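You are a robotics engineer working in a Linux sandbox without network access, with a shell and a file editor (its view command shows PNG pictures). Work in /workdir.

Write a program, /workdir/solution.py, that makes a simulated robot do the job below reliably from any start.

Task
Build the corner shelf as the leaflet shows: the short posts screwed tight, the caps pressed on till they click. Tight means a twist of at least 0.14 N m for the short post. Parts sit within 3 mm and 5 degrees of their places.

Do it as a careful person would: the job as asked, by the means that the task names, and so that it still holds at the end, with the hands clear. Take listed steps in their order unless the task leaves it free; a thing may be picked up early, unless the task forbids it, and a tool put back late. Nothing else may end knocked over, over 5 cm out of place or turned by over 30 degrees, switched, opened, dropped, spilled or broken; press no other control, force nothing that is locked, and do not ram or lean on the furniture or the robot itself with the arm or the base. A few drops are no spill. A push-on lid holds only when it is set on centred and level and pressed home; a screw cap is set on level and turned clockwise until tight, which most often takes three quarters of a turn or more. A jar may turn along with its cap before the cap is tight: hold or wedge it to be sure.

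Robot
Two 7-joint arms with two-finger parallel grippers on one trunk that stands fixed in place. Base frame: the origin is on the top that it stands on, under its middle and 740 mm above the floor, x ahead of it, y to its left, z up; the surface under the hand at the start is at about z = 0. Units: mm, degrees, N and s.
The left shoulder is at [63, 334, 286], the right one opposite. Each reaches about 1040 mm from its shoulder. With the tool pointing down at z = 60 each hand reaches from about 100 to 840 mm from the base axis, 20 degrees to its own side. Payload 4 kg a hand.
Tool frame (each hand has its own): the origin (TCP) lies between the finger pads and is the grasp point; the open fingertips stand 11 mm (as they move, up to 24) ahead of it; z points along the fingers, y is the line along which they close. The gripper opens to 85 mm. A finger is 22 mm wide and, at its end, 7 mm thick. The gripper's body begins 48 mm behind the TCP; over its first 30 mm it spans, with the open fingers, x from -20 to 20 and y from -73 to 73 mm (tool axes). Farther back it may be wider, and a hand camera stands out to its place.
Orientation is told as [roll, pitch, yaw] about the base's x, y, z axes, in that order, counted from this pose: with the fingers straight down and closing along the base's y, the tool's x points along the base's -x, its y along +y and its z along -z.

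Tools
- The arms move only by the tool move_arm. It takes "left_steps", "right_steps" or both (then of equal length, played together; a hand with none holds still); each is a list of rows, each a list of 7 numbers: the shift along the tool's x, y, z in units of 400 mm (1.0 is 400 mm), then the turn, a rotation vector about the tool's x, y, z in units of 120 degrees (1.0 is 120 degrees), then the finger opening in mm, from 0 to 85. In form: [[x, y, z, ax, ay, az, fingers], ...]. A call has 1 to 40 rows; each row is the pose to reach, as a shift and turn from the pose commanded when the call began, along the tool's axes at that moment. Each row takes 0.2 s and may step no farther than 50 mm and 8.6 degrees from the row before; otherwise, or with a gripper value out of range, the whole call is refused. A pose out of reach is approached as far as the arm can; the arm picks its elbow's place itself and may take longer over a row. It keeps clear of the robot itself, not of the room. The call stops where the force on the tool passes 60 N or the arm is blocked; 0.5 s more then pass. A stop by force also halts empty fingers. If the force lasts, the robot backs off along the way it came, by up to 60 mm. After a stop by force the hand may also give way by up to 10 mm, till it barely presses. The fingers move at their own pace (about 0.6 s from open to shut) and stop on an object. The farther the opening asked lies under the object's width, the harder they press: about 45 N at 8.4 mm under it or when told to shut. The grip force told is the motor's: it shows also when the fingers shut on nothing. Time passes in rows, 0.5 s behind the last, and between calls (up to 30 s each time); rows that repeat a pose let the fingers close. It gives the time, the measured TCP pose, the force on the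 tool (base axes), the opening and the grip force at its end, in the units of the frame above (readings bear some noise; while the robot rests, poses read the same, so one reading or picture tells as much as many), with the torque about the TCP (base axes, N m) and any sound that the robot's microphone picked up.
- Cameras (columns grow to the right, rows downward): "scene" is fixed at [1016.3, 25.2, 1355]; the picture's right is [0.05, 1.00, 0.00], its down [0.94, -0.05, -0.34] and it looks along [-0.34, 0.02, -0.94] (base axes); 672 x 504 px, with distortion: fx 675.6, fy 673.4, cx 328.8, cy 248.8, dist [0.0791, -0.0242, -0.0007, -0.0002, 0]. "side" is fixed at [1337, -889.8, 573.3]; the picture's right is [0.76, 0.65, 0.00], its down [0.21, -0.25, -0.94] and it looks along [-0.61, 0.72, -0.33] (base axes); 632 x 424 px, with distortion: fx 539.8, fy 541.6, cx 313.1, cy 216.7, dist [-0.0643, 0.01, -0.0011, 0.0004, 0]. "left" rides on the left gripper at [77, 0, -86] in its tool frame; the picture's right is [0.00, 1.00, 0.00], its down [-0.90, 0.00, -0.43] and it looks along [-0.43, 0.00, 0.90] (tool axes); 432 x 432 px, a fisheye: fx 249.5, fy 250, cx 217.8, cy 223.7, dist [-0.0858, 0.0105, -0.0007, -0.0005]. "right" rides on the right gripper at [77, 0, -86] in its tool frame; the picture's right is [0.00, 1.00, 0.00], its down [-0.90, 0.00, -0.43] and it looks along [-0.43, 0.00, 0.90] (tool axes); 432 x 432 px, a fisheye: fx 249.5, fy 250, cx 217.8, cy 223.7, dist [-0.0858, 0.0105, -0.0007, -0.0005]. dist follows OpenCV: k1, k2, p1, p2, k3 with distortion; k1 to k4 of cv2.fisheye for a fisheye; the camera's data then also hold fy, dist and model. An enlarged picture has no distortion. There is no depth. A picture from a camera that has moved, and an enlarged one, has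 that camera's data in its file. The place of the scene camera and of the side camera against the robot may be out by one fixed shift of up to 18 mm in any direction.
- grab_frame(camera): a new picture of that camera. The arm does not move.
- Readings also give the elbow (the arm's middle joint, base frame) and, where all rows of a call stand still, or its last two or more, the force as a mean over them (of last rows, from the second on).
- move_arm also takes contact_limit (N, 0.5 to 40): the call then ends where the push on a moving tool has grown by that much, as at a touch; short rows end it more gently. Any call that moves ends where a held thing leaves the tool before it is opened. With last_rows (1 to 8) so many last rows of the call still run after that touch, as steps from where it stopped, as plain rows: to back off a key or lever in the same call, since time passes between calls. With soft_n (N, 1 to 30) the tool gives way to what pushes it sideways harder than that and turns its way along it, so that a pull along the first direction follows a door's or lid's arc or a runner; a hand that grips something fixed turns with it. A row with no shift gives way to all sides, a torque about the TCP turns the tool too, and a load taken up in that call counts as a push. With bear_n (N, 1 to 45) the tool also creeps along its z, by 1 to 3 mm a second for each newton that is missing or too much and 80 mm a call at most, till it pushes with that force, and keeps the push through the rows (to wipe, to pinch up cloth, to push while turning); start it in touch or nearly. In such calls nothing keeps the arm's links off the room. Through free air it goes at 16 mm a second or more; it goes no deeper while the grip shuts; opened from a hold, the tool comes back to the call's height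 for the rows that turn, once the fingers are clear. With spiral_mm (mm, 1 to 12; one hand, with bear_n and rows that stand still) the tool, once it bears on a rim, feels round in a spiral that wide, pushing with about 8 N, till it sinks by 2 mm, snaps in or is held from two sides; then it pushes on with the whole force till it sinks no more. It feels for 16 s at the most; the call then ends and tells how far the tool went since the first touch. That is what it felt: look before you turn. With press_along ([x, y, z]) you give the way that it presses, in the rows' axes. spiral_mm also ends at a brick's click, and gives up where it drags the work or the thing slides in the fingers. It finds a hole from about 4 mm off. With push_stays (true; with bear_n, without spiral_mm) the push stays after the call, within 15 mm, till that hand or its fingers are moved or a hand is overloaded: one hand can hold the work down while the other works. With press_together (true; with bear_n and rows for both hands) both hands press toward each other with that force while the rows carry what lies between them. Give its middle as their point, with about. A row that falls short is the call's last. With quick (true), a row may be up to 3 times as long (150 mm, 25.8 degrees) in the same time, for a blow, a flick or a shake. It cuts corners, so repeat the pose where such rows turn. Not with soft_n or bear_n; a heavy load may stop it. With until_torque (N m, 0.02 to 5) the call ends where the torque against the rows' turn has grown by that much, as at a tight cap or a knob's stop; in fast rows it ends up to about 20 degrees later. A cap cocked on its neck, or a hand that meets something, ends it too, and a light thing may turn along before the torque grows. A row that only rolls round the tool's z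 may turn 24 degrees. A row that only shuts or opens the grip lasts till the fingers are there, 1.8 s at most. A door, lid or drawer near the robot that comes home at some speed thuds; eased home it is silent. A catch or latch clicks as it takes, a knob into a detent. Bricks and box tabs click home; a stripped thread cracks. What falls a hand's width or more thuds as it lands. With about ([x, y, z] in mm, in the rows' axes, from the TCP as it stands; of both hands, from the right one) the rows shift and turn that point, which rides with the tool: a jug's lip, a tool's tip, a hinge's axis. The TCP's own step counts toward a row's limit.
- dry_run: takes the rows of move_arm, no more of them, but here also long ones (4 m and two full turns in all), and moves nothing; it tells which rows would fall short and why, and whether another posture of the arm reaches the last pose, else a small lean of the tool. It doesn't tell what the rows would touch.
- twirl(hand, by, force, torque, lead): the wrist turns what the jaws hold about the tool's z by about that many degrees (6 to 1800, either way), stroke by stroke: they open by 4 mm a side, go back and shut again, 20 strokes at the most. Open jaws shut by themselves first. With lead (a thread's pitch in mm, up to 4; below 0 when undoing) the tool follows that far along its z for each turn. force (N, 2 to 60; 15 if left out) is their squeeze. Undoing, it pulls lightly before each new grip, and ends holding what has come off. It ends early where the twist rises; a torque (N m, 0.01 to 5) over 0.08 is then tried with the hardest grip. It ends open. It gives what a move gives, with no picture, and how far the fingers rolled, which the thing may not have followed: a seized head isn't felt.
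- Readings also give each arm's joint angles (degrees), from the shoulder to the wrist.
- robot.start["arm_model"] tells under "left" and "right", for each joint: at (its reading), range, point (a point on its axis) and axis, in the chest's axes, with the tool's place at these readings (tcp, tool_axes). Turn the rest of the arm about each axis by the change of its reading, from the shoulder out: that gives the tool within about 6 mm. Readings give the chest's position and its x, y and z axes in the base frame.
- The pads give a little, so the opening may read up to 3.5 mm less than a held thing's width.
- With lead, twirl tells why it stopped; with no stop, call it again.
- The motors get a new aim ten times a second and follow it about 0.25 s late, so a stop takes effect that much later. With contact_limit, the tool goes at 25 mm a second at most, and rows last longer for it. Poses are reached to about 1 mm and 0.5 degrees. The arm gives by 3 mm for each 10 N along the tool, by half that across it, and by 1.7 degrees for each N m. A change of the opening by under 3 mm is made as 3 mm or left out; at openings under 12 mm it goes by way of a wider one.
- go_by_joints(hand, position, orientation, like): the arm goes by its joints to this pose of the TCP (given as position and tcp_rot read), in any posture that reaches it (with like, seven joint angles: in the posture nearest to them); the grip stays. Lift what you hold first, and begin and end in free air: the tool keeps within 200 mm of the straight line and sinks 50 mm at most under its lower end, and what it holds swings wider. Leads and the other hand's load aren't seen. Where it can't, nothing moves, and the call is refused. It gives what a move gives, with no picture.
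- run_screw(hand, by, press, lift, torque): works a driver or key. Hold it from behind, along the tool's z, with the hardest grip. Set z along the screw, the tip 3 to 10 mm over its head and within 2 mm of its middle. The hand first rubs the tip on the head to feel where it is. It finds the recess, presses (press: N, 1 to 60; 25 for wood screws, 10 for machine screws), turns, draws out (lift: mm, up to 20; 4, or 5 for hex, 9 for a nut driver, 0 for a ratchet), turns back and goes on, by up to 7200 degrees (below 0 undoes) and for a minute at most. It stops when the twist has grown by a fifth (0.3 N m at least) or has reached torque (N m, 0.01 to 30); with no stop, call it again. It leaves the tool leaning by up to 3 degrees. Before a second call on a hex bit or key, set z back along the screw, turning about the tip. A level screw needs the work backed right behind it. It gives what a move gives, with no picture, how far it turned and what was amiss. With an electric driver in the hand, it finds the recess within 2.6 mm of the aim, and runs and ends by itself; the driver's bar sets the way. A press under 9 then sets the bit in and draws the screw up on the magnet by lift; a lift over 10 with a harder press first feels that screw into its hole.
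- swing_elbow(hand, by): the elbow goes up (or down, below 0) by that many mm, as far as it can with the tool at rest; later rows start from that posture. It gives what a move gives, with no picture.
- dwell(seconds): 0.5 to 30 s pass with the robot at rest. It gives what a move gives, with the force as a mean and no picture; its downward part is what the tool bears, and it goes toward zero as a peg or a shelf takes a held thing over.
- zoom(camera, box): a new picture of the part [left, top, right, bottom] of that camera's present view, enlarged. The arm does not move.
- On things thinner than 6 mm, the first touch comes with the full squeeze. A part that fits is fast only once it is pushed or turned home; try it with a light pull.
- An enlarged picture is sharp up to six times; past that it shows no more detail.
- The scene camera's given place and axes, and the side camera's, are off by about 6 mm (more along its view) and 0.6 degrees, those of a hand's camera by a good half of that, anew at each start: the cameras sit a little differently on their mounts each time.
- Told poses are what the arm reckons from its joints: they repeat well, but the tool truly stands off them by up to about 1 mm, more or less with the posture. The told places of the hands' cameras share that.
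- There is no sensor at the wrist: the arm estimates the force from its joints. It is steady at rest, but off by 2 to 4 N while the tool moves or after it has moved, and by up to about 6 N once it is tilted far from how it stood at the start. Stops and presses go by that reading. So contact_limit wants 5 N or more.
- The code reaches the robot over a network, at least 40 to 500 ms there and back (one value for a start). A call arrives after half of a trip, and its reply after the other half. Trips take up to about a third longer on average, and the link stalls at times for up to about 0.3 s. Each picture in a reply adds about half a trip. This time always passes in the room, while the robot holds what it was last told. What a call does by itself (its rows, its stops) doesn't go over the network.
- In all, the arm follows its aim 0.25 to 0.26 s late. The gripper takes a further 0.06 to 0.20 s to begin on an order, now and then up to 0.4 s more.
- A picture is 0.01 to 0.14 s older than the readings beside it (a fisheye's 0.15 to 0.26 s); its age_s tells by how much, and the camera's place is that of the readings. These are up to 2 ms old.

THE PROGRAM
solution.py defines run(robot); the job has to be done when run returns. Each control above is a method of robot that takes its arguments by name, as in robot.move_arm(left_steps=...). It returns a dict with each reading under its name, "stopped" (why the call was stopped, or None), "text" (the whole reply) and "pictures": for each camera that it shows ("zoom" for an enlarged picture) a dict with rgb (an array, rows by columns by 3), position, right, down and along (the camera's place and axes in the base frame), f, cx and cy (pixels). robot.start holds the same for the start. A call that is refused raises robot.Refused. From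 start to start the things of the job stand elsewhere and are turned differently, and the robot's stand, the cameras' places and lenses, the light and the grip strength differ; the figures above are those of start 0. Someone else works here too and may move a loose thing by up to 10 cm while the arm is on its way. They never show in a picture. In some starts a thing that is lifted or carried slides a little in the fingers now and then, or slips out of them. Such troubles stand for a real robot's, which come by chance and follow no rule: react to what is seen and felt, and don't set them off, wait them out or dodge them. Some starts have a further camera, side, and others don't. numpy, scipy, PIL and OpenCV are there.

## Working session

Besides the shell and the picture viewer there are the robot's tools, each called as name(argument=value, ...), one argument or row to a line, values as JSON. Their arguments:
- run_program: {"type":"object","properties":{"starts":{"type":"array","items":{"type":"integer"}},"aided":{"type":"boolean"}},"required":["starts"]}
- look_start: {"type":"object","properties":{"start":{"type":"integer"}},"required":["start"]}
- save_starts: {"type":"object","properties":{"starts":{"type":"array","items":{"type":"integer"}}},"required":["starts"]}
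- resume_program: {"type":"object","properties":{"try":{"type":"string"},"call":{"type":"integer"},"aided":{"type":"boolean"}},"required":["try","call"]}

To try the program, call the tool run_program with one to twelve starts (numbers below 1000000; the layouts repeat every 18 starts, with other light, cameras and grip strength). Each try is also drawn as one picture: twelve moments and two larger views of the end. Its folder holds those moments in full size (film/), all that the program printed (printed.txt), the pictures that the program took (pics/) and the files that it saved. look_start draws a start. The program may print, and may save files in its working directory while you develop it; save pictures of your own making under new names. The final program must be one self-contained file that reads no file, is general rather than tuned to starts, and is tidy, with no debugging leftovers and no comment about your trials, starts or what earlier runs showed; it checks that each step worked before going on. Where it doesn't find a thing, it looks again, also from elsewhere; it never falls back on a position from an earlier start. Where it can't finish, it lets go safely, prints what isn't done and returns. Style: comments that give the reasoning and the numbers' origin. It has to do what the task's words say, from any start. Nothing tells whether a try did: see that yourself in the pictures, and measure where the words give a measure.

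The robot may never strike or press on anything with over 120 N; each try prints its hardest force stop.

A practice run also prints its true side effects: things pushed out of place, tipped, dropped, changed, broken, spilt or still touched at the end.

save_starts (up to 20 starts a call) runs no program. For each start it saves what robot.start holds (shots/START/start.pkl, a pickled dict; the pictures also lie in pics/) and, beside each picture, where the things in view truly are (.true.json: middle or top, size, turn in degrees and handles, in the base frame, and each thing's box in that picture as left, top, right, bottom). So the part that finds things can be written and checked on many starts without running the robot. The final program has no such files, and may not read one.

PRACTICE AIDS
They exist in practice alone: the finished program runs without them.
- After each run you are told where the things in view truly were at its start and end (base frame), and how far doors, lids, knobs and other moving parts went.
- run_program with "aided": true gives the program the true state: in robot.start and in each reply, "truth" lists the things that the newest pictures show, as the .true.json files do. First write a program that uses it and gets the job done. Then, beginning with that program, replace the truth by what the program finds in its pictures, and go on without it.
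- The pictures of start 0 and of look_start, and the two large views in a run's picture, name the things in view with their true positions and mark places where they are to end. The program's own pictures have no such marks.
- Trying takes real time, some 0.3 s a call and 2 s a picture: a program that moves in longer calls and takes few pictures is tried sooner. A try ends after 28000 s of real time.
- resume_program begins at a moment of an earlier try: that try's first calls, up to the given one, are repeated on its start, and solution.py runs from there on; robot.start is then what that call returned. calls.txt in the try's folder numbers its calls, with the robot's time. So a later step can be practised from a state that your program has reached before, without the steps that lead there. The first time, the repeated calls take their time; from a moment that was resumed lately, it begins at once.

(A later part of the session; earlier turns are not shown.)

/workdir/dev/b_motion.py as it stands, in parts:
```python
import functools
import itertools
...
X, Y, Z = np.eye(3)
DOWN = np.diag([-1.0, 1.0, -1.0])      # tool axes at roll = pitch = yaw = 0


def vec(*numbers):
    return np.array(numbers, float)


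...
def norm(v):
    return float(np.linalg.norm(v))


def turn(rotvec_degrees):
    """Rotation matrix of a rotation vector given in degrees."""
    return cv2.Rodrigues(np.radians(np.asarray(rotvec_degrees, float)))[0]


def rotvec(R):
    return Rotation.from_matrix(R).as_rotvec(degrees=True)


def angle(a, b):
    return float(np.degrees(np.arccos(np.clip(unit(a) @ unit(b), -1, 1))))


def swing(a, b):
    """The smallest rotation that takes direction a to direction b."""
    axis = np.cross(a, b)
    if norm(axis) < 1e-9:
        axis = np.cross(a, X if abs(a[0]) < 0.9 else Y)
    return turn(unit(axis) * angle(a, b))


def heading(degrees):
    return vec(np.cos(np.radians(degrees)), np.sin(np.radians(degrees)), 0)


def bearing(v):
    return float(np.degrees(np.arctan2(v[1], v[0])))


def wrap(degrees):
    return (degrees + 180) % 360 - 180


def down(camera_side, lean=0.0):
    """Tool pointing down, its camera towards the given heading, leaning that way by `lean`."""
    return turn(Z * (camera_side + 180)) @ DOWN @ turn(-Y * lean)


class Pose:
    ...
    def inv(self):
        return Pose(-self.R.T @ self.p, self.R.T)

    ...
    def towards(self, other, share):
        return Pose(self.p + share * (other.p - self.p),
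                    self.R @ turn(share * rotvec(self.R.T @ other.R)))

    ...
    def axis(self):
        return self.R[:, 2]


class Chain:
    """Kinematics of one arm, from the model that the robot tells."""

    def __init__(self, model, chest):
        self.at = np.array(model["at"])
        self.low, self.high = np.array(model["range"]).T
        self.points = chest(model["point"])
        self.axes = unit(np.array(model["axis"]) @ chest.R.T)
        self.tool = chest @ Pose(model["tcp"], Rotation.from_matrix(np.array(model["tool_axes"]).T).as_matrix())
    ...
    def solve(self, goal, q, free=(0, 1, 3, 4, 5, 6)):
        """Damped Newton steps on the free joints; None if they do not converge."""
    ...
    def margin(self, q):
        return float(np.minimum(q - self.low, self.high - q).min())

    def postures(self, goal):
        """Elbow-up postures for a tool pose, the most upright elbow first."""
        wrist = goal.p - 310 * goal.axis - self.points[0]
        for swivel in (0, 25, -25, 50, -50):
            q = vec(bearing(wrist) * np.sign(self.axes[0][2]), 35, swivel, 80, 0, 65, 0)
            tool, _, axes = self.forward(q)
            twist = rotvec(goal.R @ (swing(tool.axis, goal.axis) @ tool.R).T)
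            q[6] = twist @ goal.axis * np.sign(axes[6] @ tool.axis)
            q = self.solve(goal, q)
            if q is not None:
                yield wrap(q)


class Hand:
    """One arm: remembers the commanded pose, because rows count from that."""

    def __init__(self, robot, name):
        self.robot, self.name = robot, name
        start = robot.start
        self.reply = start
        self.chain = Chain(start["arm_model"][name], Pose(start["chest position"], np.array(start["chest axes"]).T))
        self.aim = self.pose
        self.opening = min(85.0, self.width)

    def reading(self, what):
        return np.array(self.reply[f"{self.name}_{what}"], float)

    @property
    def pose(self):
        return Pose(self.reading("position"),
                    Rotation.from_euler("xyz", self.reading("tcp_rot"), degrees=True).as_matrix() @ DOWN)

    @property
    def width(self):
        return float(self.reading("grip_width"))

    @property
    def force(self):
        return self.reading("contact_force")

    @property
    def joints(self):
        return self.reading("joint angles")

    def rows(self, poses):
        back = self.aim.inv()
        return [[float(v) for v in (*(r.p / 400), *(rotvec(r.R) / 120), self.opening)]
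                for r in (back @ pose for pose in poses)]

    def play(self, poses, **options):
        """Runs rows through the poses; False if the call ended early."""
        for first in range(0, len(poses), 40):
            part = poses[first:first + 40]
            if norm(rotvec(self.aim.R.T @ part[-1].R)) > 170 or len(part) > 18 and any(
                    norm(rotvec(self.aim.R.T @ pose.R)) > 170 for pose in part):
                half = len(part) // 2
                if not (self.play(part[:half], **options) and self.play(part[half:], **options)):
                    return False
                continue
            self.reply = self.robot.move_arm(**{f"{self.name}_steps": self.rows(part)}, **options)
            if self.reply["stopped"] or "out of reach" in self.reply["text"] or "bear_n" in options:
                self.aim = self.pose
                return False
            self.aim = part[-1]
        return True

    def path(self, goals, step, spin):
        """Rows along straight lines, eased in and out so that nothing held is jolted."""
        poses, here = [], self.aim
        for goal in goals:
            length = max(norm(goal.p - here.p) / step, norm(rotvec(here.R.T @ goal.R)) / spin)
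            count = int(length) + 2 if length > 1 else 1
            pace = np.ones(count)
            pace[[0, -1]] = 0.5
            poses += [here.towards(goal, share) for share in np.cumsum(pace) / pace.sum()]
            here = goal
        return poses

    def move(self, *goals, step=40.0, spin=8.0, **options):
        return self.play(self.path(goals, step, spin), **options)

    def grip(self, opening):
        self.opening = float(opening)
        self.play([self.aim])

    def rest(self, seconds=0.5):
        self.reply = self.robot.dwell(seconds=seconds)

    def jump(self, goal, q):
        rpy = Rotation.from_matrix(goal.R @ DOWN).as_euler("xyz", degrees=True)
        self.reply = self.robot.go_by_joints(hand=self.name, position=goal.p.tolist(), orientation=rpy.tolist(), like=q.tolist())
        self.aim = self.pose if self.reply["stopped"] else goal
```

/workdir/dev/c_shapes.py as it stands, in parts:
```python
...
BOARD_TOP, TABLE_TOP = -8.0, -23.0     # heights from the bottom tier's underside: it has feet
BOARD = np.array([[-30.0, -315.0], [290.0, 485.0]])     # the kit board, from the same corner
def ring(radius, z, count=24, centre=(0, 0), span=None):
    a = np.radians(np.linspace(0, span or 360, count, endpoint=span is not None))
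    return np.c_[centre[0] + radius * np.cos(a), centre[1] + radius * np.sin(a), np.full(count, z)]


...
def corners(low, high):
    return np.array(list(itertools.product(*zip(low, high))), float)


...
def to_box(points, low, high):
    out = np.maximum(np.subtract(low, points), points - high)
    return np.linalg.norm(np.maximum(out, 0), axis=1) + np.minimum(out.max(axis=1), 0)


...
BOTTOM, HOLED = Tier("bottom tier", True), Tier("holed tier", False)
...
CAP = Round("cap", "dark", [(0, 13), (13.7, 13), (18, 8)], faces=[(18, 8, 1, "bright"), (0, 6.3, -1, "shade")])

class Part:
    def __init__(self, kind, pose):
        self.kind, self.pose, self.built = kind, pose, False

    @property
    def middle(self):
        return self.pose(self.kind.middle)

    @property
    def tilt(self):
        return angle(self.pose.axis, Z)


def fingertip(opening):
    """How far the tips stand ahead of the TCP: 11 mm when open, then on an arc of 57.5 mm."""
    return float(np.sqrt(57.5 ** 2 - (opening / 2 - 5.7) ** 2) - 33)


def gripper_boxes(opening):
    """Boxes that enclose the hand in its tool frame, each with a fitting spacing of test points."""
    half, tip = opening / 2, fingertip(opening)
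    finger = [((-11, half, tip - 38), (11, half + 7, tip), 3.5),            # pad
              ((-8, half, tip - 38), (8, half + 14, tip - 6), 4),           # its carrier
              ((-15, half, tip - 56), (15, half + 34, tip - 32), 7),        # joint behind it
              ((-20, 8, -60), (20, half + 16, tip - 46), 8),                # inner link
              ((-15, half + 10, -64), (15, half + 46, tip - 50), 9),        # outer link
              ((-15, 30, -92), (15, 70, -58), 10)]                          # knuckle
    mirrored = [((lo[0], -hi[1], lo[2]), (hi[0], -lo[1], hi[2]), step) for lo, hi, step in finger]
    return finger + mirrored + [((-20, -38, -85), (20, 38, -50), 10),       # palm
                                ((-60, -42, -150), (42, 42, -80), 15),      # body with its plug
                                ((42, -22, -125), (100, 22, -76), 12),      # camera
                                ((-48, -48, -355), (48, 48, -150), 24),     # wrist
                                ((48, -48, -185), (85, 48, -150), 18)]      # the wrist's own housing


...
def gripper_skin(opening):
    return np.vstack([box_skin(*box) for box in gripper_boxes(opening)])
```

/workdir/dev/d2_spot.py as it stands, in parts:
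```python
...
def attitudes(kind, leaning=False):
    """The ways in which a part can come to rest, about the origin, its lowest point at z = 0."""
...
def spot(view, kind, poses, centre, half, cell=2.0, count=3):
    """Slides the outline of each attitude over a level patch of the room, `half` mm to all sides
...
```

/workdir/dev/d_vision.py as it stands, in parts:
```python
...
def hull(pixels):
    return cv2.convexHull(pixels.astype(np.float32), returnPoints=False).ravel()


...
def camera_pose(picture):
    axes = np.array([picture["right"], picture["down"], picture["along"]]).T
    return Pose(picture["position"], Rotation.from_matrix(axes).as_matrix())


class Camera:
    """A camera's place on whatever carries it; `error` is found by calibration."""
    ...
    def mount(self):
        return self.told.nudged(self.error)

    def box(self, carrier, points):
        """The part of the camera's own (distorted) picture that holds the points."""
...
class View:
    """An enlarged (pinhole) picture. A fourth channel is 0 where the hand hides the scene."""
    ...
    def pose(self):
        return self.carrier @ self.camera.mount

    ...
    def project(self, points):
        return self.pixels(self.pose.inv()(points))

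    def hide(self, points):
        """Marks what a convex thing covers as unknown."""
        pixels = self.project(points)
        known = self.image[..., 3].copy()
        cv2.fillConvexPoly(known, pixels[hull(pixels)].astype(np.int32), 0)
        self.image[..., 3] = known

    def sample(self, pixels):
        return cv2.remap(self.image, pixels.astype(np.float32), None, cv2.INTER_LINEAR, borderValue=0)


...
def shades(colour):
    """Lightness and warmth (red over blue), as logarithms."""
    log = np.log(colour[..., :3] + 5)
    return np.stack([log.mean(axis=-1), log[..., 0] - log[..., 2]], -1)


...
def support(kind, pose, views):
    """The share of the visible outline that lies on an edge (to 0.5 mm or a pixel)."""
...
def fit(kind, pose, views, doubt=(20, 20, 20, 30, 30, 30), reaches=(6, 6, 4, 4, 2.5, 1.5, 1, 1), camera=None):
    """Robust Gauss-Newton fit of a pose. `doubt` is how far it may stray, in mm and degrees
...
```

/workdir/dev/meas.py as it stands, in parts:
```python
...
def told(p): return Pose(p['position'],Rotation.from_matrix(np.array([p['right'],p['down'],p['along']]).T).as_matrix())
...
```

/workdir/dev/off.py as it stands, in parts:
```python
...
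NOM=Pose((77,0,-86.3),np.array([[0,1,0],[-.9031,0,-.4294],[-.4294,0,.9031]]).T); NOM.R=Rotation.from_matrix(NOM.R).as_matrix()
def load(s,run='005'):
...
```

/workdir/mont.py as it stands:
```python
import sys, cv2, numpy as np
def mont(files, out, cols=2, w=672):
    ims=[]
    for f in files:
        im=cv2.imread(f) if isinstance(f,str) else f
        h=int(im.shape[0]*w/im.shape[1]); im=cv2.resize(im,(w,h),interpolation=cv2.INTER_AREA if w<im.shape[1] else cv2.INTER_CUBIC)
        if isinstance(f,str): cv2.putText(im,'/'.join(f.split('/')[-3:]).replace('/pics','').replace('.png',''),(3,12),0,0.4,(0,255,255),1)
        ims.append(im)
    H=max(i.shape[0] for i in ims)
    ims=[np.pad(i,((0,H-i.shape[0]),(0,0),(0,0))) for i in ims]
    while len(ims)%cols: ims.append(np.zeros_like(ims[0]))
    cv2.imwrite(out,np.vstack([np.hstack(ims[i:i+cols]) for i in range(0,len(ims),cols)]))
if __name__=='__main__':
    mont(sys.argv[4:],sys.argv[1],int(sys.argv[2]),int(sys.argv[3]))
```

run_program(
  starts=[0],
)

```text
start 0: the program ran to its end; ended at 77 s after 55 calls; force stops 0; side effects: none; picture: runs/008_start0/film.png
truly, at the start (base frame, mm): holed tier middle [450.0, -190.0, 53.0], turned 90.0 degrees; holed tier middle [450.0, 320.0, 53.0], turned 90.0 degrees; long post middle [600.0, 270.0, 72.0], turned 90.0 degrees; long post middle [600.0, 335.0, 72.0], turned 90.0 degrees; long post middle [600.0, 400.0, 72.0], turned 90.0 degrees; short post middle [465.0, -302.0, 27.0], turned 127.0 degrees; post cap middle [628.0, 197.0, 24.0], turned -46.0 degrees; short post middle [533.0, -339.0, 27.0], turned -96.0 degrees; post cap middle [566.0, 90.0, 24.0], turned 53.0 degrees; short post middle [659.0, -60.0, 27.0], turned 14.0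 degrees; post cap middle [474.0, 190.0, 24.0], turned 154.0 degrees; seat cover middle [288.0, 669.0, 58.0], its own corners [[418.0, 786.0, 59.0], [170.0, 791.0, 59.0], [163.0, 559.0, 59.0], [411.0, 554.0, 59.0]], 100% lying open; stool seat board middle [290.0, 670.0, 49.0], turned 180.0 degrees; studded bottom tier middle [450.0, 65.0, 32.0], turned 90.0 degrees
truly, at the end (base frame, mm): holed tier middle [450.0, -190.0, 53.0], turned 90.0 degrees; holed tier middle [450.0, 320.0, 53.0], turned 90.0 degrees; long post middle [600.0, 270.0, 72.0], turned 90.0 degrees; long post middle [600.0, 335.0, 72.0], turned 90.0 degrees; long post middle [600.0, 400.0, 72.0], turned 90.0 degrees; short post middle [465.0, -302.0, 27.0], turned 127.0 degrees; post cap middle [628.0, 197.0, 24.0], turned -46.0 degrees; short post middle [533.0, -339.0, 27.0], turned -96.0 degrees; post cap middle [566.0, 90.0, 24.0], turned 53.0 degrees; short post middle [659.0, -60.0, 27.0], turned 14.0 degrees; post cap middle [474.0, 190.0, 24.0], turned 154.0 degrees; corner shelf kit board middle [495.0, 65.0, 20.0], turned 90.0 degrees; studded bottom tier middle [450.0, 65.0, 32.0], turned 90.0 degrees; corner shelf leaflet middle [198.0, 64.0, 133.0], turned 89.0 degrees
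truly, parts that move: first panel cam turns from 0 (shut) to 170 (open) degrees: -0 at the start, -0 to -0 on the way, -0 at the end
jump left [430. 450. 390.] [-18.18  10.19   0.    79.89   0.    89.92  18.18] -> [-15.9  10.2   2.9  79.9  -0.6  90.   18.6] [430.  450.1 389.9] 9.4 5.5 None
jump right [ 430. -450.  390.] [-18.18  10.19   0.    79.89   0.    89.91  18.19] -> [-16.4  10.1   2.2  79.9  -0.4  89.9  18.4] [ 429.9 -449.6  390.3] 7.5 4.6 None
[-12.8  62.9 -13.2  93.3 -79.   82.2 -25.9] [[-0. -1. -0.]
 [-0. -0.  1.]
 [-1.  0. -0.]]
[-12.8  62.9 -13.2  93.3 -78.9  82.2 -25.9]
[ -10.3   62.3   -9.1   93.6  -81.3   85.3 -115.3]
```

```bash
cd /workdir; cat > dev/t_grip.py <<'E'
exec(open('/workdir/dev/off.py').read())
S0,cams=load(0); cam=cams['left']
fit(BOTTOM,Pose([365,-20,23]),[p['v'] for p in S0 if p['tag']=='base' and p['hand']=='left'],(20,20,.3,.2,.2,5),(10,8,6,4,3,2,1.5,1,1),cam); print(cam.error)
S=pickle.load(open('/workdir/runs/008_start0/shots.pkl','rb')); ims=[]
for k,p in enumerate(S):
    v=View(p,cam,Pose(p['tp'],camera_pose(p).R@NOM.R.T)); T=Pose(p['op'],p['oR']); big=k in(3,8)
    if k in (0,5,7,9): continue
    # rectify on the plane through the tool's middle
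    span=(np.arange(-90,90,.25),np.arange(-110,40,.25)) if not big else (np.arange(-150,150,.42),np.arange(-210,40,.42))
    A,B=np.meshgrid(*span); g=np.dstack([0*A,A,B]) if k<5 else np.dstack([A,0*A,B])
    im=(255*(v.sample(v.project(T(g)))[...,2::-1]/255)**1.0).clip(0,255); im=((im-im[im>0].min())*1.7).clip(0,255).astype(np.uint8).copy()
    e=T.inv()(v.pose.p); n=0 if k<5 else 1
    for lo,hi,_ in gripper_boxes(p['ow']):
        c=corners(lo,hi); c=e+(c-e)*(0-e[n])/(c[:,n:n+1]-e[n]); uv=np.c_[(c[:,1-n]-span[0][0]),(c[:,2]-span[1][0])]/(span[0][1]-span[0][0])
        cv2.polylines(im,[uv[hull(uv)].astype(np.int32)],True,(0,0,255),1)
    print(k,p['ow'],e); ims.append(im)
mont(ims,'/workdir/pics/m.png',3,660)
E
python3 dev/t_grip.py
```

```text
[-0.05  0.03  1.06 -0.24 -0.03 -0.  ]
1 25.9 [-229.04   -0.06   10.24]
2 40.0 [-229.04    0.06   10.24]
3 40.0 [-271.4     0.62  -32.38]
4 85.2 [-229.07    0.93   10.38]
6 25.9 [  1.19 229.53  10.36]
8 40.0 [  2.19 273.03 -33.33]
```

View /workdir/pics/m.png

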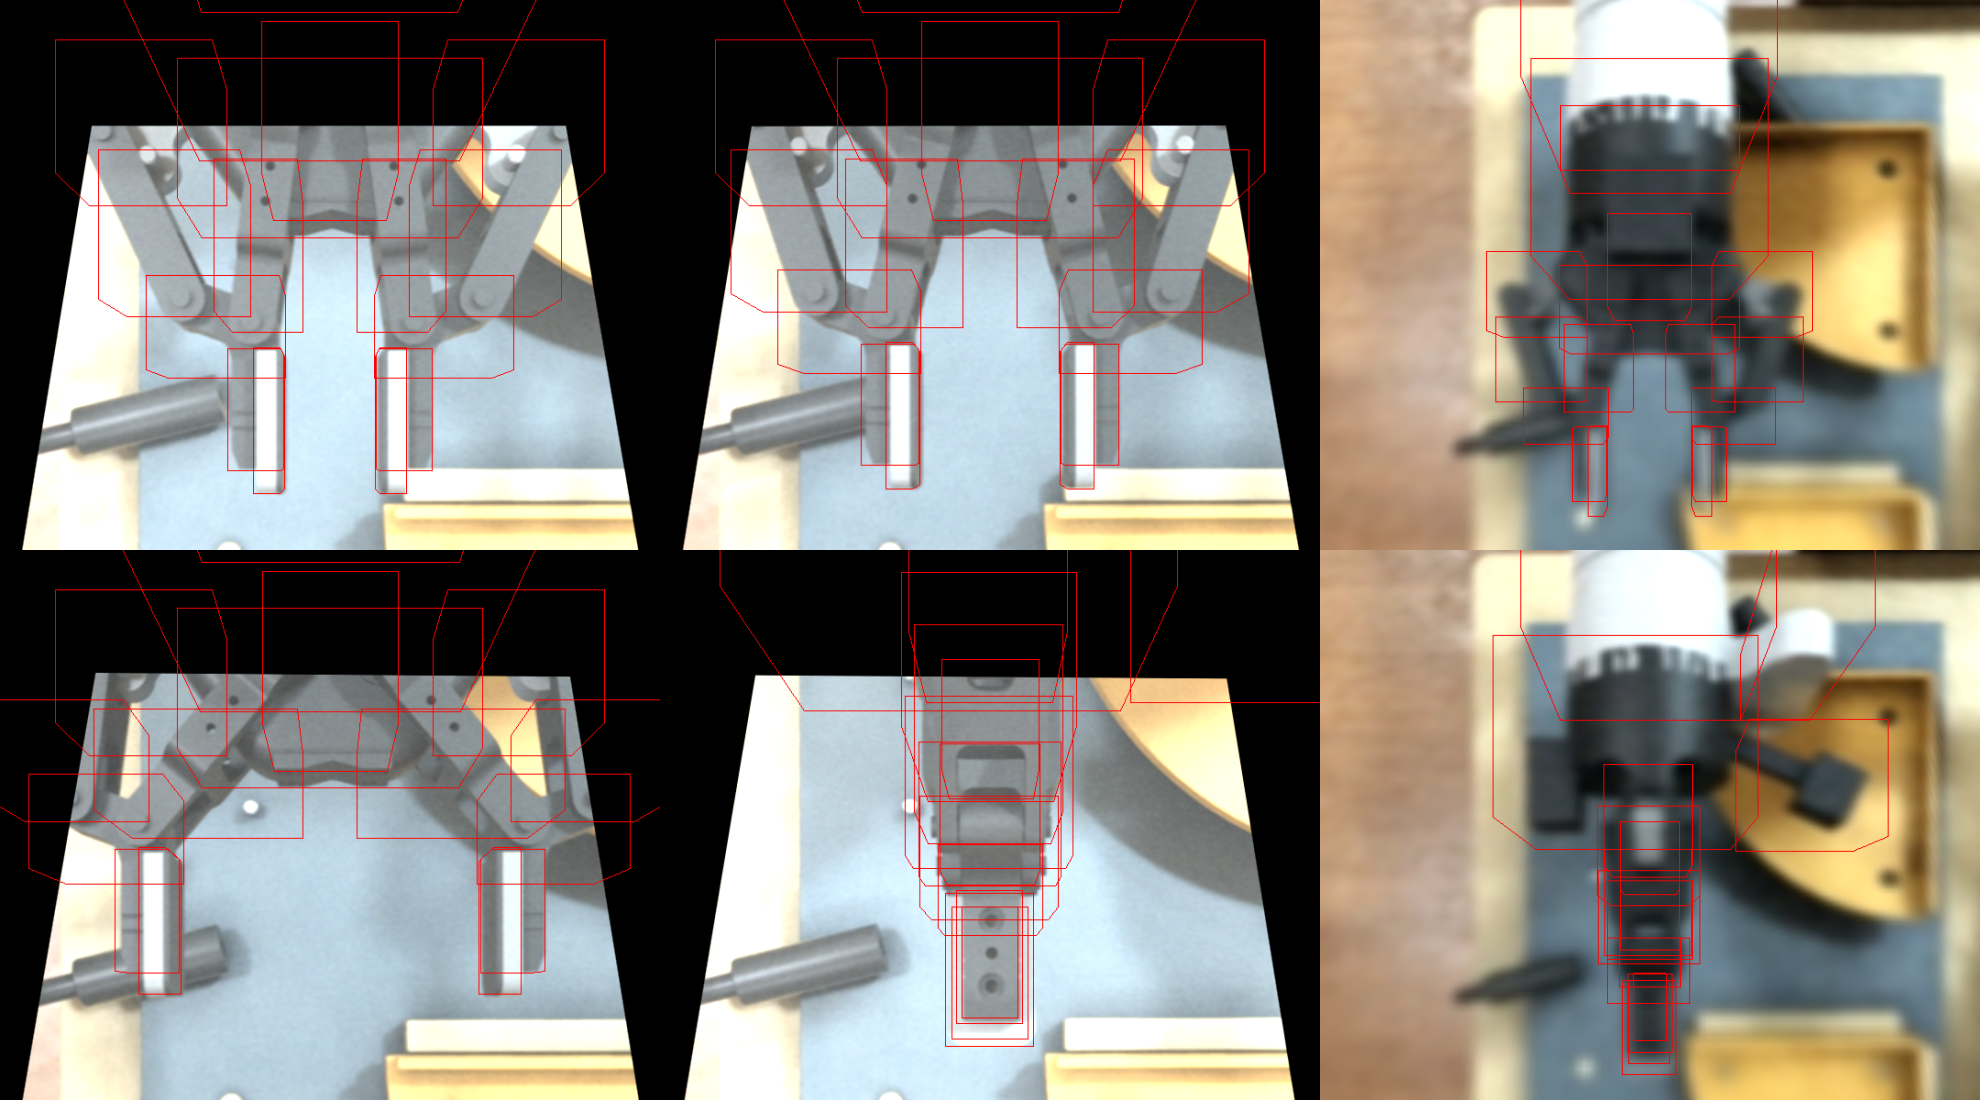

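```bash
cd /workdir; python3 - <<'E'
s=open('dev/c_shapes.py').read()
a=s.index('    finger = [(');b=s.index('    mirrored =')
s=s[:a]+'''    finger = [((-11, half, tip - 38), (11, half + 7.5, tip), 3.5),          # pad
              ((-8, half + 7, tip - 38), (8, half + 13.5, tip - 7), 4),     # its carrier
              ((-15, half, tip - 58), (15, half + 33, tip - 37), 7),        # joint behind it
              ((-20, 12, -60), (20, half + 16, tip - 50), 8),               # inner link
              ((-15, half + 16, -64), (15, half + 44, tip - 54), 9),        # outer link
              ((-15, 30, -92), (15, 70, -58), 10)]                          # knuckle
'''+s[b:]
s=s.replace("((-20, -38, -85), (20, 38, -50), 10)","((-20, -38, -85), (20, 38, -48), 10)").replace("((-60, -42, -150), (42, 42, -80), 15)","((-62, -42, -150), (42, 42, -80), 15)").replace("((42, -22, -125), (100, 22, -76), 12)","((42, -22, -125), (100, 22, -74), 12)")
s=s.replace('''class Part:
    def __init__(self, kind, pose):
        self.kind, self.pose, self.built = kind, pose, False
''','''class Block:
    """A box-shaped piece of the furniture."""

    def __init__(self, low, high):
        self.low, self.high = vec(*low), vec(*high)
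        self.middle, self.size = (self.low + self.high) / 2, norm(self.high - self.low) / 2

    def distance(self, points):
        return to_box(points, self.low, self.high)


class Part:
    def __init__(self, kind, pose):
        self.kind, self.pose, self.built = kind, pose, False
''')
open('dev/c_shapes.py','w').write(s)

s=open('dev/b_motion.py').read()
a=s.index('class Hand:')
s=s[:a].replace('''    def postures(self, goal):''','''    def follows(self, poses, q):
        """Whether the joints stay in range along these poses."""
        for pose in poses:
            q = self.solve(pose, q)
            if q is None or self.margin(q) < 2:
                return False
        return True

    def postures(self, goal):''')+'''class Hand:
    """One arm. It remembers the commanded pose, because rows count from that."""

    def __init__(self, robot, name):
        self.robot, self.name, self.reply = robot, name, robot.start
        self.side = 1 if name == "left" else -1
        chest = Pose(self.reply["chest position"], np.array(self.reply["chest axes"]).T)
        self.chain = Chain(self.reply["arm_model"][name], chest)
        self.aim, self.opening = self.pose, 85.0
        self.camera = None
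        self.held, self.carried = None, None       # a part, and its pose in the tool frame

    def reading(self, what):
        return np.array(self.reply[f"{self.name}_{what}"], float)

    @property
    def pose(self):
        return Pose(self.reading("position"),
                    Rotation.from_euler("xyz", self.reading("tcp_rot"), degrees=True).as_matrix() @ DOWN)

    @property
    def width(self):
        return float(self.reading("grip_width"))

    @property
    def joints(self):
        return self.reading("joint angles")

    def wrist(self, pose):
        """From the shoulder to the wrist's centre."""
        return pose.p - WRIST * pose.axis - self.chain.points[1]

    def posture(self, pose):
        """Joint angles for a pose, clear of the limits, of a straight wrist and of the other arm."""
        wrist = self.wrist(pose)
        if norm(wrist) > REACH or wrist[1] * self.side < -500:
            return None
        return next((q for q in self.chain.postures(pose) if self.chain.margin(q) > 10 and q[5] > 15), None)

    def drawn_in(self, pose):
        """The pose, moved level towards the shoulder if it is out of reach."""
        wrist = self.wrist(pose)
        spare = np.sqrt(max(REACH ** 2 - wrist[2] ** 2, 0)) / norm(wrist[:2])
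        return pose + vec(*wrist[:2], 0) * min(spare - 1, 0)

    def rows(self, poses):
        back = self.aim.inv()
        return [[float(v) for v in (*(r.p / 400), *(rotvec(r.R) / 120), self.opening)]
                for r in (back @ pose for pose in poses)]

    def play(self, poses, **options):
        """Runs rows through the poses; False if that ended early."""
        while poses:
            # A call takes 40 rows, and a row's rotation vector must stay short of half a turn.
            count = len(list(itertools.takewhile(lambda pose: norm(rotvec(self.aim.R.T @ pose.R)) < 170, poses[:40])))
            self.reply = self.robot.move_arm(**{f"{self.name}_steps": self.rows(poses[:count])}, **options)
            if self.reply["stopped"] or "out of reach" in self.reply["text"] or "bear_n" in options:
                self.aim = self.pose
                return False
            self.aim, poses = poses[count - 1], poses[count:]
        return True

    def move(self, *goals, step=40.0, **options):
        return self.play([pose for a, b in zip((self.aim, *goals), goals) for pose in line(a, b, step)], **options)

    def grip(self, opening):
        self.opening = float(opening)
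        self.play([self.aim])

    def rest(self, seconds=0.5):
        self.reply = self.robot.dwell(seconds=seconds)

    def jump(self, goal):
        """Goes by the joints, which also brings the elbow back up."""
        rpy = Rotation.from_matrix(goal.R @ DOWN).as_euler("xyz", degrees=True)
        self.reply = self.robot.go_by_joints(hand=self.name, position=goal.p.tolist(), orientation=rpy.tolist(),
                                             like=self.posture(goal).tolist())
        self.aim = self.pose if self.reply["stopped"] else goal
'''
s=s.replace("wrist = goal.p - 310 * goal.axis","wrist = goal.p - WRIST * goal.axis")
s=s.replace('''DOWN = np.diag([-1.0, 1.0, -1.0])      # tool axes at roll = pitch = yaw = 0
''','''DOWN = np.diag([-1.0, 1.0, -1.0])      # tool axes at roll = pitch = yaw = 0
WRIST, REACH = 310.0, 715.0            # TCP to wrist centre, and shoulder to wrist centre at most
''')
s=s.replace('''class Chain:''','''def eased(length):
    """Shares of a way that is `length` rows long, slow at both ends so that nothing held is jolted."""
    pace = np.ones(int(length) + 2 if length > 1 else 1)
    pace[[0, -1]] = 0.5
    return np.cumsum(pace) / pace.sum()


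def line(a, b, step=40.0):
    """Rows from pose a to pose b; a row may step 50 mm and 8.6 degrees."""
    return [a.towards(b, share) for share in eased(max(norm(b.p - a.p) / step, norm(rotvec(a.R.T @ b.R)) / 8))]


def glides(a, b):
    """Rows from a to b with the tool kept pointing downwards, turning either way round."""
    leans = [rotvec(swing(-Z, pose.axis)) for pose in (a, b)]
    first, last = (bearing(turn(-lean) @ pose.R[:, 0]) for lean, pose in zip(leans, (a, b)))
    short = wrap(last - first)
    for spin in (short, short - np.copysign(360, short)):
        length = max(norm(b.p - a.p) / 40, (abs(spin) + norm(leans[1] - leans[0])) / 8)
        yield [Pose(a.p + share * (b.p - a.p), turn(leans[0] + share * (leans[1] - leans[0])) @ down(first + share * spin))
               for share in eased(length)]


class Chain:''')
open('dev/b_motion.py','w').write(s)

s=open('dev/d_vision.py').read()
s=s.replace('''    def sample(self, pixels):''','''    def without(self, parts):
        """A copy in which these parts count as unknown, since they may hide others."""
        view = copy.copy(self)
        view.image = self.image.copy()
        for part in parts:
            for piece in part.kind.pieces:
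                view.hide(part.pose(piece))
        return view

    def sample(self, pixels):''')
open('dev/d_vision.py','w').write(s)
s=open('dev/b_motion.py').read()
s=s.replace("import functools","import copy\nimport functools")
open('dev/b_motion.py','w').write(s)
E
cat > dev/e_room.py <<'E'


# ---------------------------------------------------------------------------------------------
# The room, as far as it is known, and the choice of grips in it.
# ---------------------------------------------------------------------------------------------

class Room:
    def __init__(self, base):
        self.base, self.parts = base, [base]
        base.built = True
        blocks = [((12, -15, -8), (158, 0, 6)), ((-15, 12, -8), (0, 158, 6)),            # the jig's bars
                  ((-500, -900, -23), (130, -410, 170)), ((-500, 530, -23), (200, 900, 170))]   # other workplaces
        blocks += [((231, y - 4, -8), (239, y + 4, 0)) for y in (-250, -185, -120, 25, 85, 145)]   # storage pins
        blocks += [((229, y - 6, -8), (241, y + 6, 10)) for y in (290, 355, 420)]
        self.fixtures = [Part(Block(*block), base.pose) for block in blocks]
        self.fixtures += [Part(Block((170, -17, -8), (184, 17, 6)), base.pose @ Pose(R=turn(45 * Z))),   # the jig's stop
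                          Part(Block((-150, -140, 0), (0, 310, 310)), base.pose @ Pose((-50, 0, -23), turn(-22 * Y)))]  # leaflet

    def loose(self, kind):
        return [part for part in self.parts if part.kind is kind and not part.built]

    def height(self, points):
        """How far the nearest of the points is off the table and the board."""
        local = self.base.pose.inv()(points)
        local = local[local[:, 2] < local[:, 2].min() + 20]
        return min(local[:, 2].min() - TABLE_TOP, to_box(local, (*BOARD[0], -99), (*BOARD[1], BOARD_TOP)).min())

    def gap(self, points, skip=(), enough=25.0):
        """How far the nearest of the points is off all things, up to `enough`."""
        low, high = points.min(axis=0), points.max(axis=0)
        for thing in self.parts + self.fixtures:
            middle, reach = thing.middle, thing.kind.size + max(enough, 0)
            if thing not in skip and norm(middle - np.clip(middle, low, high)) < reach:
                near = points[((points - middle) ** 2).sum(axis=1) < reach ** 2]
                if len(near):
                    enough = min(enough, thing.kind.distance(thing.pose.inv()(near)).min())
        return float(enough)

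    def settled(self, kind, pose):
        """Pictures tell height least well, but a loose part rests on something."""
        if abs(self.height(pose(kind.skin))) < 6:
            for _ in range(2):
                pose = pose + Z * -np.clip(self.height(pose(kind.skin)), -4, 4)
        return pose

    def free_places(self, part, count=5):
        """Roomy spots on the board, apart from each other."""
        spots = self.base.pose([(x, y, BOARD_TOP) for x in range(100, 270, 12) for y in range(-280, 330, 12)])
        room = np.array([self.gap(spot[None] + 5 * Z, [part], 60) for spot in spots])
        room -= 0.02 * np.linalg.norm(spots - self.base.pose((180, 85, 0)), axis=1)
        for _ in range(count):
            best = spots[room.argmax()]
            room[np.linalg.norm(spots - best, axis=1) < 70] = -np.inf
            yield best


MOST_LEAN = 56.0       # beyond this the wrist comes down among the things on the board
HOVER = 45.0           # the hand stops this far short of a grip, and looks once more


@functools.lru_cache(maxsize=None)
def holds(kind, slant):
    """Tool poses in a round part's frame, the jaws across it and `slant` degrees off its axis,
    each with a cost that grows as less of the pads bears on it and as its weight gains leverage."""
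    R, tip = DOWN @ turn(Y * slant), fingertip(2 * kind.radius)
    straight = kind.profiles[0][1][0]
    band = np.array([(x, 0, z) for x in (-2.5, 0, 2.5) for z in np.arange(0.5, straight)])
    found = []
    for at in ([7.0] if kind is CAP else straight * vec(0.3, 0.5, 0.7, 0.87)):
        for depth in ((14.0,) if slant == 0 and kind is not CAP else (-1, 1, 3, 5, 7, 9)):
            for aside in ((0, -7, 7) if kind is CAP else (0,)):
                hold = Pose(Z * at - R @ vec(aside, 0, tip - depth), R)
                x, _, z = hold.inv()(band).T
                bearing_on = band[(abs(x) < 10.5) & (z < tip - 0.5) & (z > tip - 37)]
                length = len(bearing_on) / 3
                if length >= 4 and kind.distance(hold(gripper_skin(round(2 * kind.radius + 8)))).min() > 2:
                    lever = (bearing_on[:, 2].mean() - 0.55 * straight) * np.sin(np.radians(slant))
                    found.append((3 * max(1 - length / min(straight, 20), 0) ** 2 + (lever / 30) ** 2 + (aside / 14) ** 2, hold))
    return found


def spun(pose, hold):
    """The tool poses that a hold gives on a round part: any way round if the part stands,
    with the jaws level if it lies. Each comes with the cost of its lean."""
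    if abs(pose.axis[2]) > 0.96:
        spins = range(0, 360, 15)
    else:
        spins = bearing(pose.R[2]) + vec(0, 180)
    tools = (pose @ Pose(R=turn(Z * spin)) @ hold for spin in spins)
    return [((angle(tool.axis, -Z) / 60) ** 2, tool) for tool in tools if angle(tool.axis, -Z) < MOST_LEAN]


def cheapest(options, judge):
    """Of (cost, option) pairs, the one that is cheapest once `judge` has added its part.
    `judge` gives (further cost, result) and is slow, so hopeless options are not judged."""
    best = np.inf, None
    for cost, option in sorted(options, key=lambda pair: pair[0]):
        if cost > best[0] - 0.1:
            break
        further, result = judge(option)
        if cost + further < best[0]:
            best = cost + further, result
    return best


def strain(hand, *poses):
    """Cost of the arm's posture at these poses."""
    cost = 0.0
    for pose in poses:
        q = hand.posture(pose)
        if q is None:
            return np.inf
        cost = max(cost, max(1 - hand.chain.margin(q) / 25, 0) + max(1 - q[5] / 35, 0) + abs(q[2]) / 100)
    return cost


def crowding(room, hand, part, tool):
    """Cost of opening and shutting the jaws round a part at this tool pose, and how wide they may open."""
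    width = 5.0 if isinstance(part.kind, Tier) else 2 * part.kind.radius
    if norm(hand.wrist(tool)) > REACH or room.height(tool(gripper_skin(round(width)))) < 1.3:
        return np.inf, None
    best = np.inf, None
    for extra, cost in ((14, 0), (9, 0.3), (5, 1.0)):
        skin = gripper_skin(round(width + extra))
        points = np.vstack([(tool + tool.axis * -back)(skin) for back in (0, 15, 30)])
        gap = room.gap(points, [part], 10)
        if gap > 1 and room.height(points) > 1.3:
            best = min(best, (cost + 3 * (1 - gap / 10) ** 2, (tool, width + extra)), key=lambda pair: pair[0])
        if best[0] < 0.3:
            break
    if best[1] is None:
        return best
    return best[0] + strain(hand, tool, tool + tool.axis * -HOVER), best[1]


class Transfer:
    """How a part gets from where it is to a goal."""

    def __init__(self, hand, part, hold, pick, place):
        self.hand, self.part, self.hold = hand, part, hold
        (self.pick, self.pick_opening), (self.place, self.place_opening) = pick, place


def plan_transfer(room, hands, part, goals, slants):
    """The cheapest transfer of a round part to one of the goals (poses with costs), and its cost."""
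    def judge(option):
        hand, hold, picks = option
        pick_cost, pick = cheapest(picks, lambda tool: crowding(room, hand, part, tool))
        if pick is None:
            return np.inf, None
        places = [(cost + lean + 0.3 * (norm(hand.wrist(tool)) > 640), tool) for cost, goal in goals for lean, tool in spun(goal, hold)]
        place_cost, place = cheapest(places, lambda tool: crowding(room, hand, part, tool))
        return pick_cost + place_cost - leans[id(hold)], place and Transfer(hand, part, hold, pick, place)

    options, leans = [], {}
    for slant in slants:
        for cost, hold in holds(part.kind, slant):
            picks, places = spun(part.pose, hold), spun(goals[0][1], hold)
            if not (picks and places):
                break
            leans[id(hold)] = min(lean for lean, _ in picks) + min(lean for lean, _ in places)
            options += [(cost + leans[id(hold)] + 0.5 * (hand.side * part.middle[1] < 0), (hand, hold, picks)) for hand in hands]
    return cheapest(options, judge)
E
cat > dev/f_eyes.py <<'E'


# ---------------------------------------------------------------------------------------------
# Getting about and looking.
# ---------------------------------------------------------------------------------------------

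class Mishap(Exception):
    """A step went wrong in a way that a fresh look and another go may mend."""


def travel(room, hand, goal):
    """Up, across and down, no higher than needed: what may slip should not fall far."""
    cloud = gripper_skin(round(hand.width))
    if hand.held:
        cloud = np.vstack([cloud, hand.carried(hand.held.kind.skin)])

    def free(pose):
        points = pose(cloud)
        return room.gap(points, [hand.held]) >= 18 and room.height(points) >= 18

    start = hand.aim
    for height in np.arange(max(start.p[2], goal.p[2]), 460, 20):
        ends = [hand.drawn_in(Pose((*pose.p[:2], height), pose.R)) for pose in (start, goal)]
        if not all(map(free, ends)):
            continue
        ways = ([hand.drawn_in(pose) for pose in way] for way in glides(*ends))
        way = next((way for way in ways if hand.chain.follows(way, hand.joints)), None)
        if way is None:
            break
        if all(map(free, way)):
            if hand.play(line(start, ends[0]) + way + line(ends[1], goal)):
                return
            break
    if hand.reply["stopped"]:
        raise Mishap(f"the {hand.name} hand was stopped on its way: {hand.reply['stopped']}")
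    # The rows would run a joint into its limit, so the arm changes its posture high above the work.
    high = [hand.drawn_in(Pose((*pose.p[:2], 400), swing(pose.axis, -Z) @ pose.R)) for pose in (hand.aim, goal)]
    hand.move(hand.drawn_in(Pose(high[0].p, hand.aim.R)))
    hand.jump(high[1])
    if not hand.move(hand.drawn_in(Pose(high[1].p, goal.R)), goal):
        raise Mishap(f"the {hand.name} hand did not get to its goal")


def snap(hand, points):
    """An enlarged picture of these points, once the arm has come to rest."""
    hand.rest()
    picture = hand.robot.zoom(camera=hand.name, box=hand.camera.box(hand.pose, points))["pictures"]["zoom"]
    # The picture's axes are told with more digits than the tool's.
    return View(picture, hand.camera, Pose(hand.pose.p, camera_pose(picture).R @ hand.camera.told.R.T), hand.width)


def camera_at(hand, place, side, lean=0.0):
    """The tool pose that puts the hand's camera at a place."""
    R = down(side, lean)
    return Pose(place - R @ hand.camera.mount.p, R)


def look(room, hand, centre, radius, skip=()):
    """Two pictures from above, 30 degrees apart. The fingers leave a window of 28 degrees to
    either side of the tool's direction, which sets the least distance."""
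    def judge(option):
        side, eyes = option
        tools = [camera_at(hand, eye, side) for eye in eyes]
        if any(norm(hand.wrist(tool)) > REACH or room.gap(tool(gripper_skin(85))) < 20 for tool in tools):
            return np.inf, None
        blocked = sum(room.gap(np.linspace(centre + Z * 12, eye, 40), skip, 8) < 8 for eye in eyes)
        return blocked + strain(hand, *tools), tools

    options, now = [], bearing(hand.aim.R[:, 0])
    for side, further, aside in itertools.product(range(0, 360, 45), (0, 50, 120, 200), range(-1, 8)):
        distance = max(215, 2.2 * radius) + further
        middle = centre + Z * distance + (aside >= 0) * heading(45 * aside) * 0.25 * distance
        if (middle - centre) @ heading(side) > radius - 0.5 * distance:
            eyes = sorted((middle + heading(side + way) * 0.27 * distance for way in (90, -90)), key=lambda eye: norm(eye - hand.aim.p))
            options.append((further / 100 + 0.4 * (aside >= 0) + abs(wrap(side - now)) / 400, (side, eyes)))
    tools = cheapest(options, judge)[1]
    if tools is None:
        raise Mishap(f"the {hand.name} hand cannot look there")
    views = []
    for tool in tools:
        travel(room, hand, tool)
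        views.append(snap(hand, np.vstack([ring(radius, 0, 12), ring(0.7 * radius, 0.6 * radius, 12)]) + centre))
    return views
E
cat > dev/x5.py <<'E'
import pickle,time
np.set_printoptions(precision=2,suppress=True,linewidth=170)
def calibrate(hand,pose):
    c=pose((75,75,0)); views=[]; s=hand.side
    for side,lean,off in [(-90,0,(-60,-70,270)),(-90,0,(90,-30,240)),(0,0,(70,-60,270)),(90,0,(90,40,240)),(90,0,(-60,70,270)),(s*70,25,(70,s*170,220))]:
        goal=camera_at(hand,c+off,side,lean); hand.play(next(w for w in glides(hand.aim,goal) if hand.chain.follows(w,hand.joints)))
        views.append(snap(hand,pose(np.vstack([ring(190,0,8,span=90),[[-20,-20,0],[-20,190,30],[190,-20,30]]]))))
    pose=spot(views[1],HOLED,attitudes(HOLED),vec(*c[:2],23),60,3,1)[0][1]
    pose=fit(BOTTOM,pose,views,(20,20,.3,.2,.2,5),(10,8,6,4,3,2,1.5,1,1),hand.camera)
    g=pose(np.stack(np.meshgrid(np.arange(-20,280,5.),np.arange(-100,270,5.),[-8.]),-1).reshape(1,-1,3))
    c=np.vstack([v.sample(v.project(g))[0] for v in views]); lw=shades(c[c[:,3]>.999]); hand.camera.mat=np.median(lw[lw[:,1]<=np.percentile(lw[:,1],30)],axis=0)
    print(hand.name,pose.p,rotvec(pose.R),hand.camera.error,round(support(BOTTOM,pose,views),2))
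    return pose
def run(robot):
    hands=[Hand(robot,n) for n in('right','left')]; T=robot.start['truth']
    b=np.array([t['centre'] for t in T if t['name'].startswith('stud')][0])-[85,85,9]
    for h in hands:
        pic=robot.start['pictures'][h.name]; h.camera=Camera(h.name,pic,h.pose.inv()@camera_pose(pic)); h.home=Pose([450,h.side*450,390],down(0))
        h.move(Pose([*h.aim.p[:2],390],h.aim.R)); h.jump(h.home)
    out=[]
    for h in hands:
        pose=calibrate(h,Pose(b+[5,-7,0])); room=Room(Part(BOTTOM,pose))
        for x,y in ([(60,-35),(260,-35),(260,-265),(60,-265)] if h.side<0 else [(60,195),(260,195),(260,425),(60,425)]):
            t=time.time(); c=pose((x,y,-8)); V=look(room,h,c,165); out.append((h.name,c,V,pose)); print(h.joints,h.reply['time_s'],round(time.time()-t,1))
        travel(room,h,h.home)
    for o in out:
        for v in o[2]: v.image=v.image.astype(np.float16)
    pickle.dump(([(n,c,[(v.image,v.f,v.centre,v.carrier.p,v.carrier.R) for v in V],p.p,p.R) for n,c,V,p in out],{h.name:(h.camera.told.p,h.camera.told.R,h.camera.error,h.camera.mat) for h in hands},T),open('sweep.pkl','wb'))
E
cat > build.sh <<'E'
#!/bin/bash
cd /workdir/dev; cat b_motion.py c_shapes.py d_vision.py d2_spot.py e_room.py f_eyes.py "$@" > ../solution.py; python3 -m pyflakes ../solution.py 2>/dev/null | head; python3 -c "import ast;ast.parse(open('/workdir/solution.py').read())"
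E
chmod +x build.sh; ./build.sh x5.py; nproc; free -g | head -2; df -h /workdir | tail -1; python3 -m pyflakes --version
```

```text
2
               total        used        free      shared  buff/cache   available
Mem:               3           0           3           0           0           3
/dev/vda        252G  1.7G   80G   3% /
python3.13: No module named pyflakes
```

run_program(
  starts=[0],
  aided=true,
)

```text
start 0: the program ran to its end; ended at 133 s after 90 calls; force stops 0; side effects: none; picture: runs/009_start0/film.png
truly, at the start (base frame, mm): holed tier middle [450.0, -190.0, 53.0], turned 90.0 degrees; holed tier middle [450.0, 320.0, 53.0], turned 90.0 degrees; long post middle [600.0, 270.0, 72.0], turned 90.0 degrees; long post middle [600.0, 335.0, 72.0], turned 90.0 degrees; long post middle [600.0, 400.0, 72.0], turned 90.0 degrees; short post middle [465.0, -302.0, 27.0], turned 127.0 degrees; post cap middle [628.0, 197.0, 24.0], turned -46.0 degrees; short post middle [533.0, -339.0, 27.0], turned -96.0 degrees; post cap middle [566.0, 90.0, 24.0], turned 53.0 degrees; short post middle [659.0, -60.0, 27.0], turned 14.0 degrees; post cap middle [474.0, 190.0, 24.0], turned 154.0 degrees; seat cover middle [288.0, 669.0, 58.0], its own corners [[418.0, 786.0, 59.0], [170.0, 791.0, 59.0], [163.0, 559.0, 59.0], [411.0, 554.0, 59.0]], 100% lying open; stool seat board middle [290.0, 670.0, 49.0], turned 180.0 degrees; studded bottom tier middle [450.0, 65.0, 32.0], turned 90.0 degrees
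truly, at the end (base frame, mm): holed tier middle [450.0, -190.0, 53.0], turned 90.0 degrees; holed tier middle [450.0, 320.0, 53.0], turned 90.0 degrees; long post middle [600.0, 270.0, 72.0], turned 90.0 degrees; long post middle [600.0, 335.0, 72.0], turned 90.0 degrees; long post middle [600.0, 400.0, 72.0], turned 90.0 degrees; short post middle [465.0, -302.0, 27.0], turned 127.0 degrees; post cap middle [628.0, 197.0, 24.0], turned -46.0 degrees; short post middle [533.0, -339.0, 27.0], turned -96.0 degrees; post cap middle [566.0, 90.0, 24.0], turned 53.0 degrees; short post middle [659.0, -60.0, 27.0], turned 14.0 degrees; post cap middle [474.0, 190.0, 24.0], turned 154.0 degrees; seat cover middle [288.0, 669.0, 58.0], its own corners [[418.0, 786.0, 59.0], [170.0, 791.0, 59.0], [163.0, 559.0, 59.0], [411.0, 554.0, 59.0]], 100% lying open; stool seat board middle [290.0, 670.0, 49.0], turned 180.0 degrees
truly, parts that move: first panel cam turns from 0 (shut) to 170 (open) degrees: -0 at the start, -0 to -0 on the way, -0 at the end
right [364.68 -19.74  22.89] [ 0.03 -0.1   0.04] [-0.48  0.08  0.24  0.24  0.07 -0.38] 0.65
[  65.8   19.2   18.4   86.8   -6.3   74.9 -136.9] 53.7 6.5
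[ 21.5  29.7   3.3  69.6  -1.6  80.8 -18.5] 62.1 7.3
[-2.5 25.8  6.4 76.  -2.8 78.4  8.7] 68.0 5.3
[ 14.7   3.9 -12.1 105.8   0.9  70.4 -27.1] 74.9 6.2
left [364.58 -19.78  22.81] [ 0.14 -0.06  0.03] [ 0.58 -0.16  0.72 -0.14 -0.09  0.13] 0.65
[  54.6    7.3   15.8  101.7   -1.9   71.3 -128.3] 109.0 6.7
[ 9.3 25.6  4.9 75.9 -2.4 78.4 -4.5] 117.4 7.0
[-15.   29.4   8.3  69.7  -4.2  81.   23. ] 123.3 5.4
[ -2.8  -0.9  -6.9 110.2  -0.1  70.5  -4. ] 130.4 6.0
```

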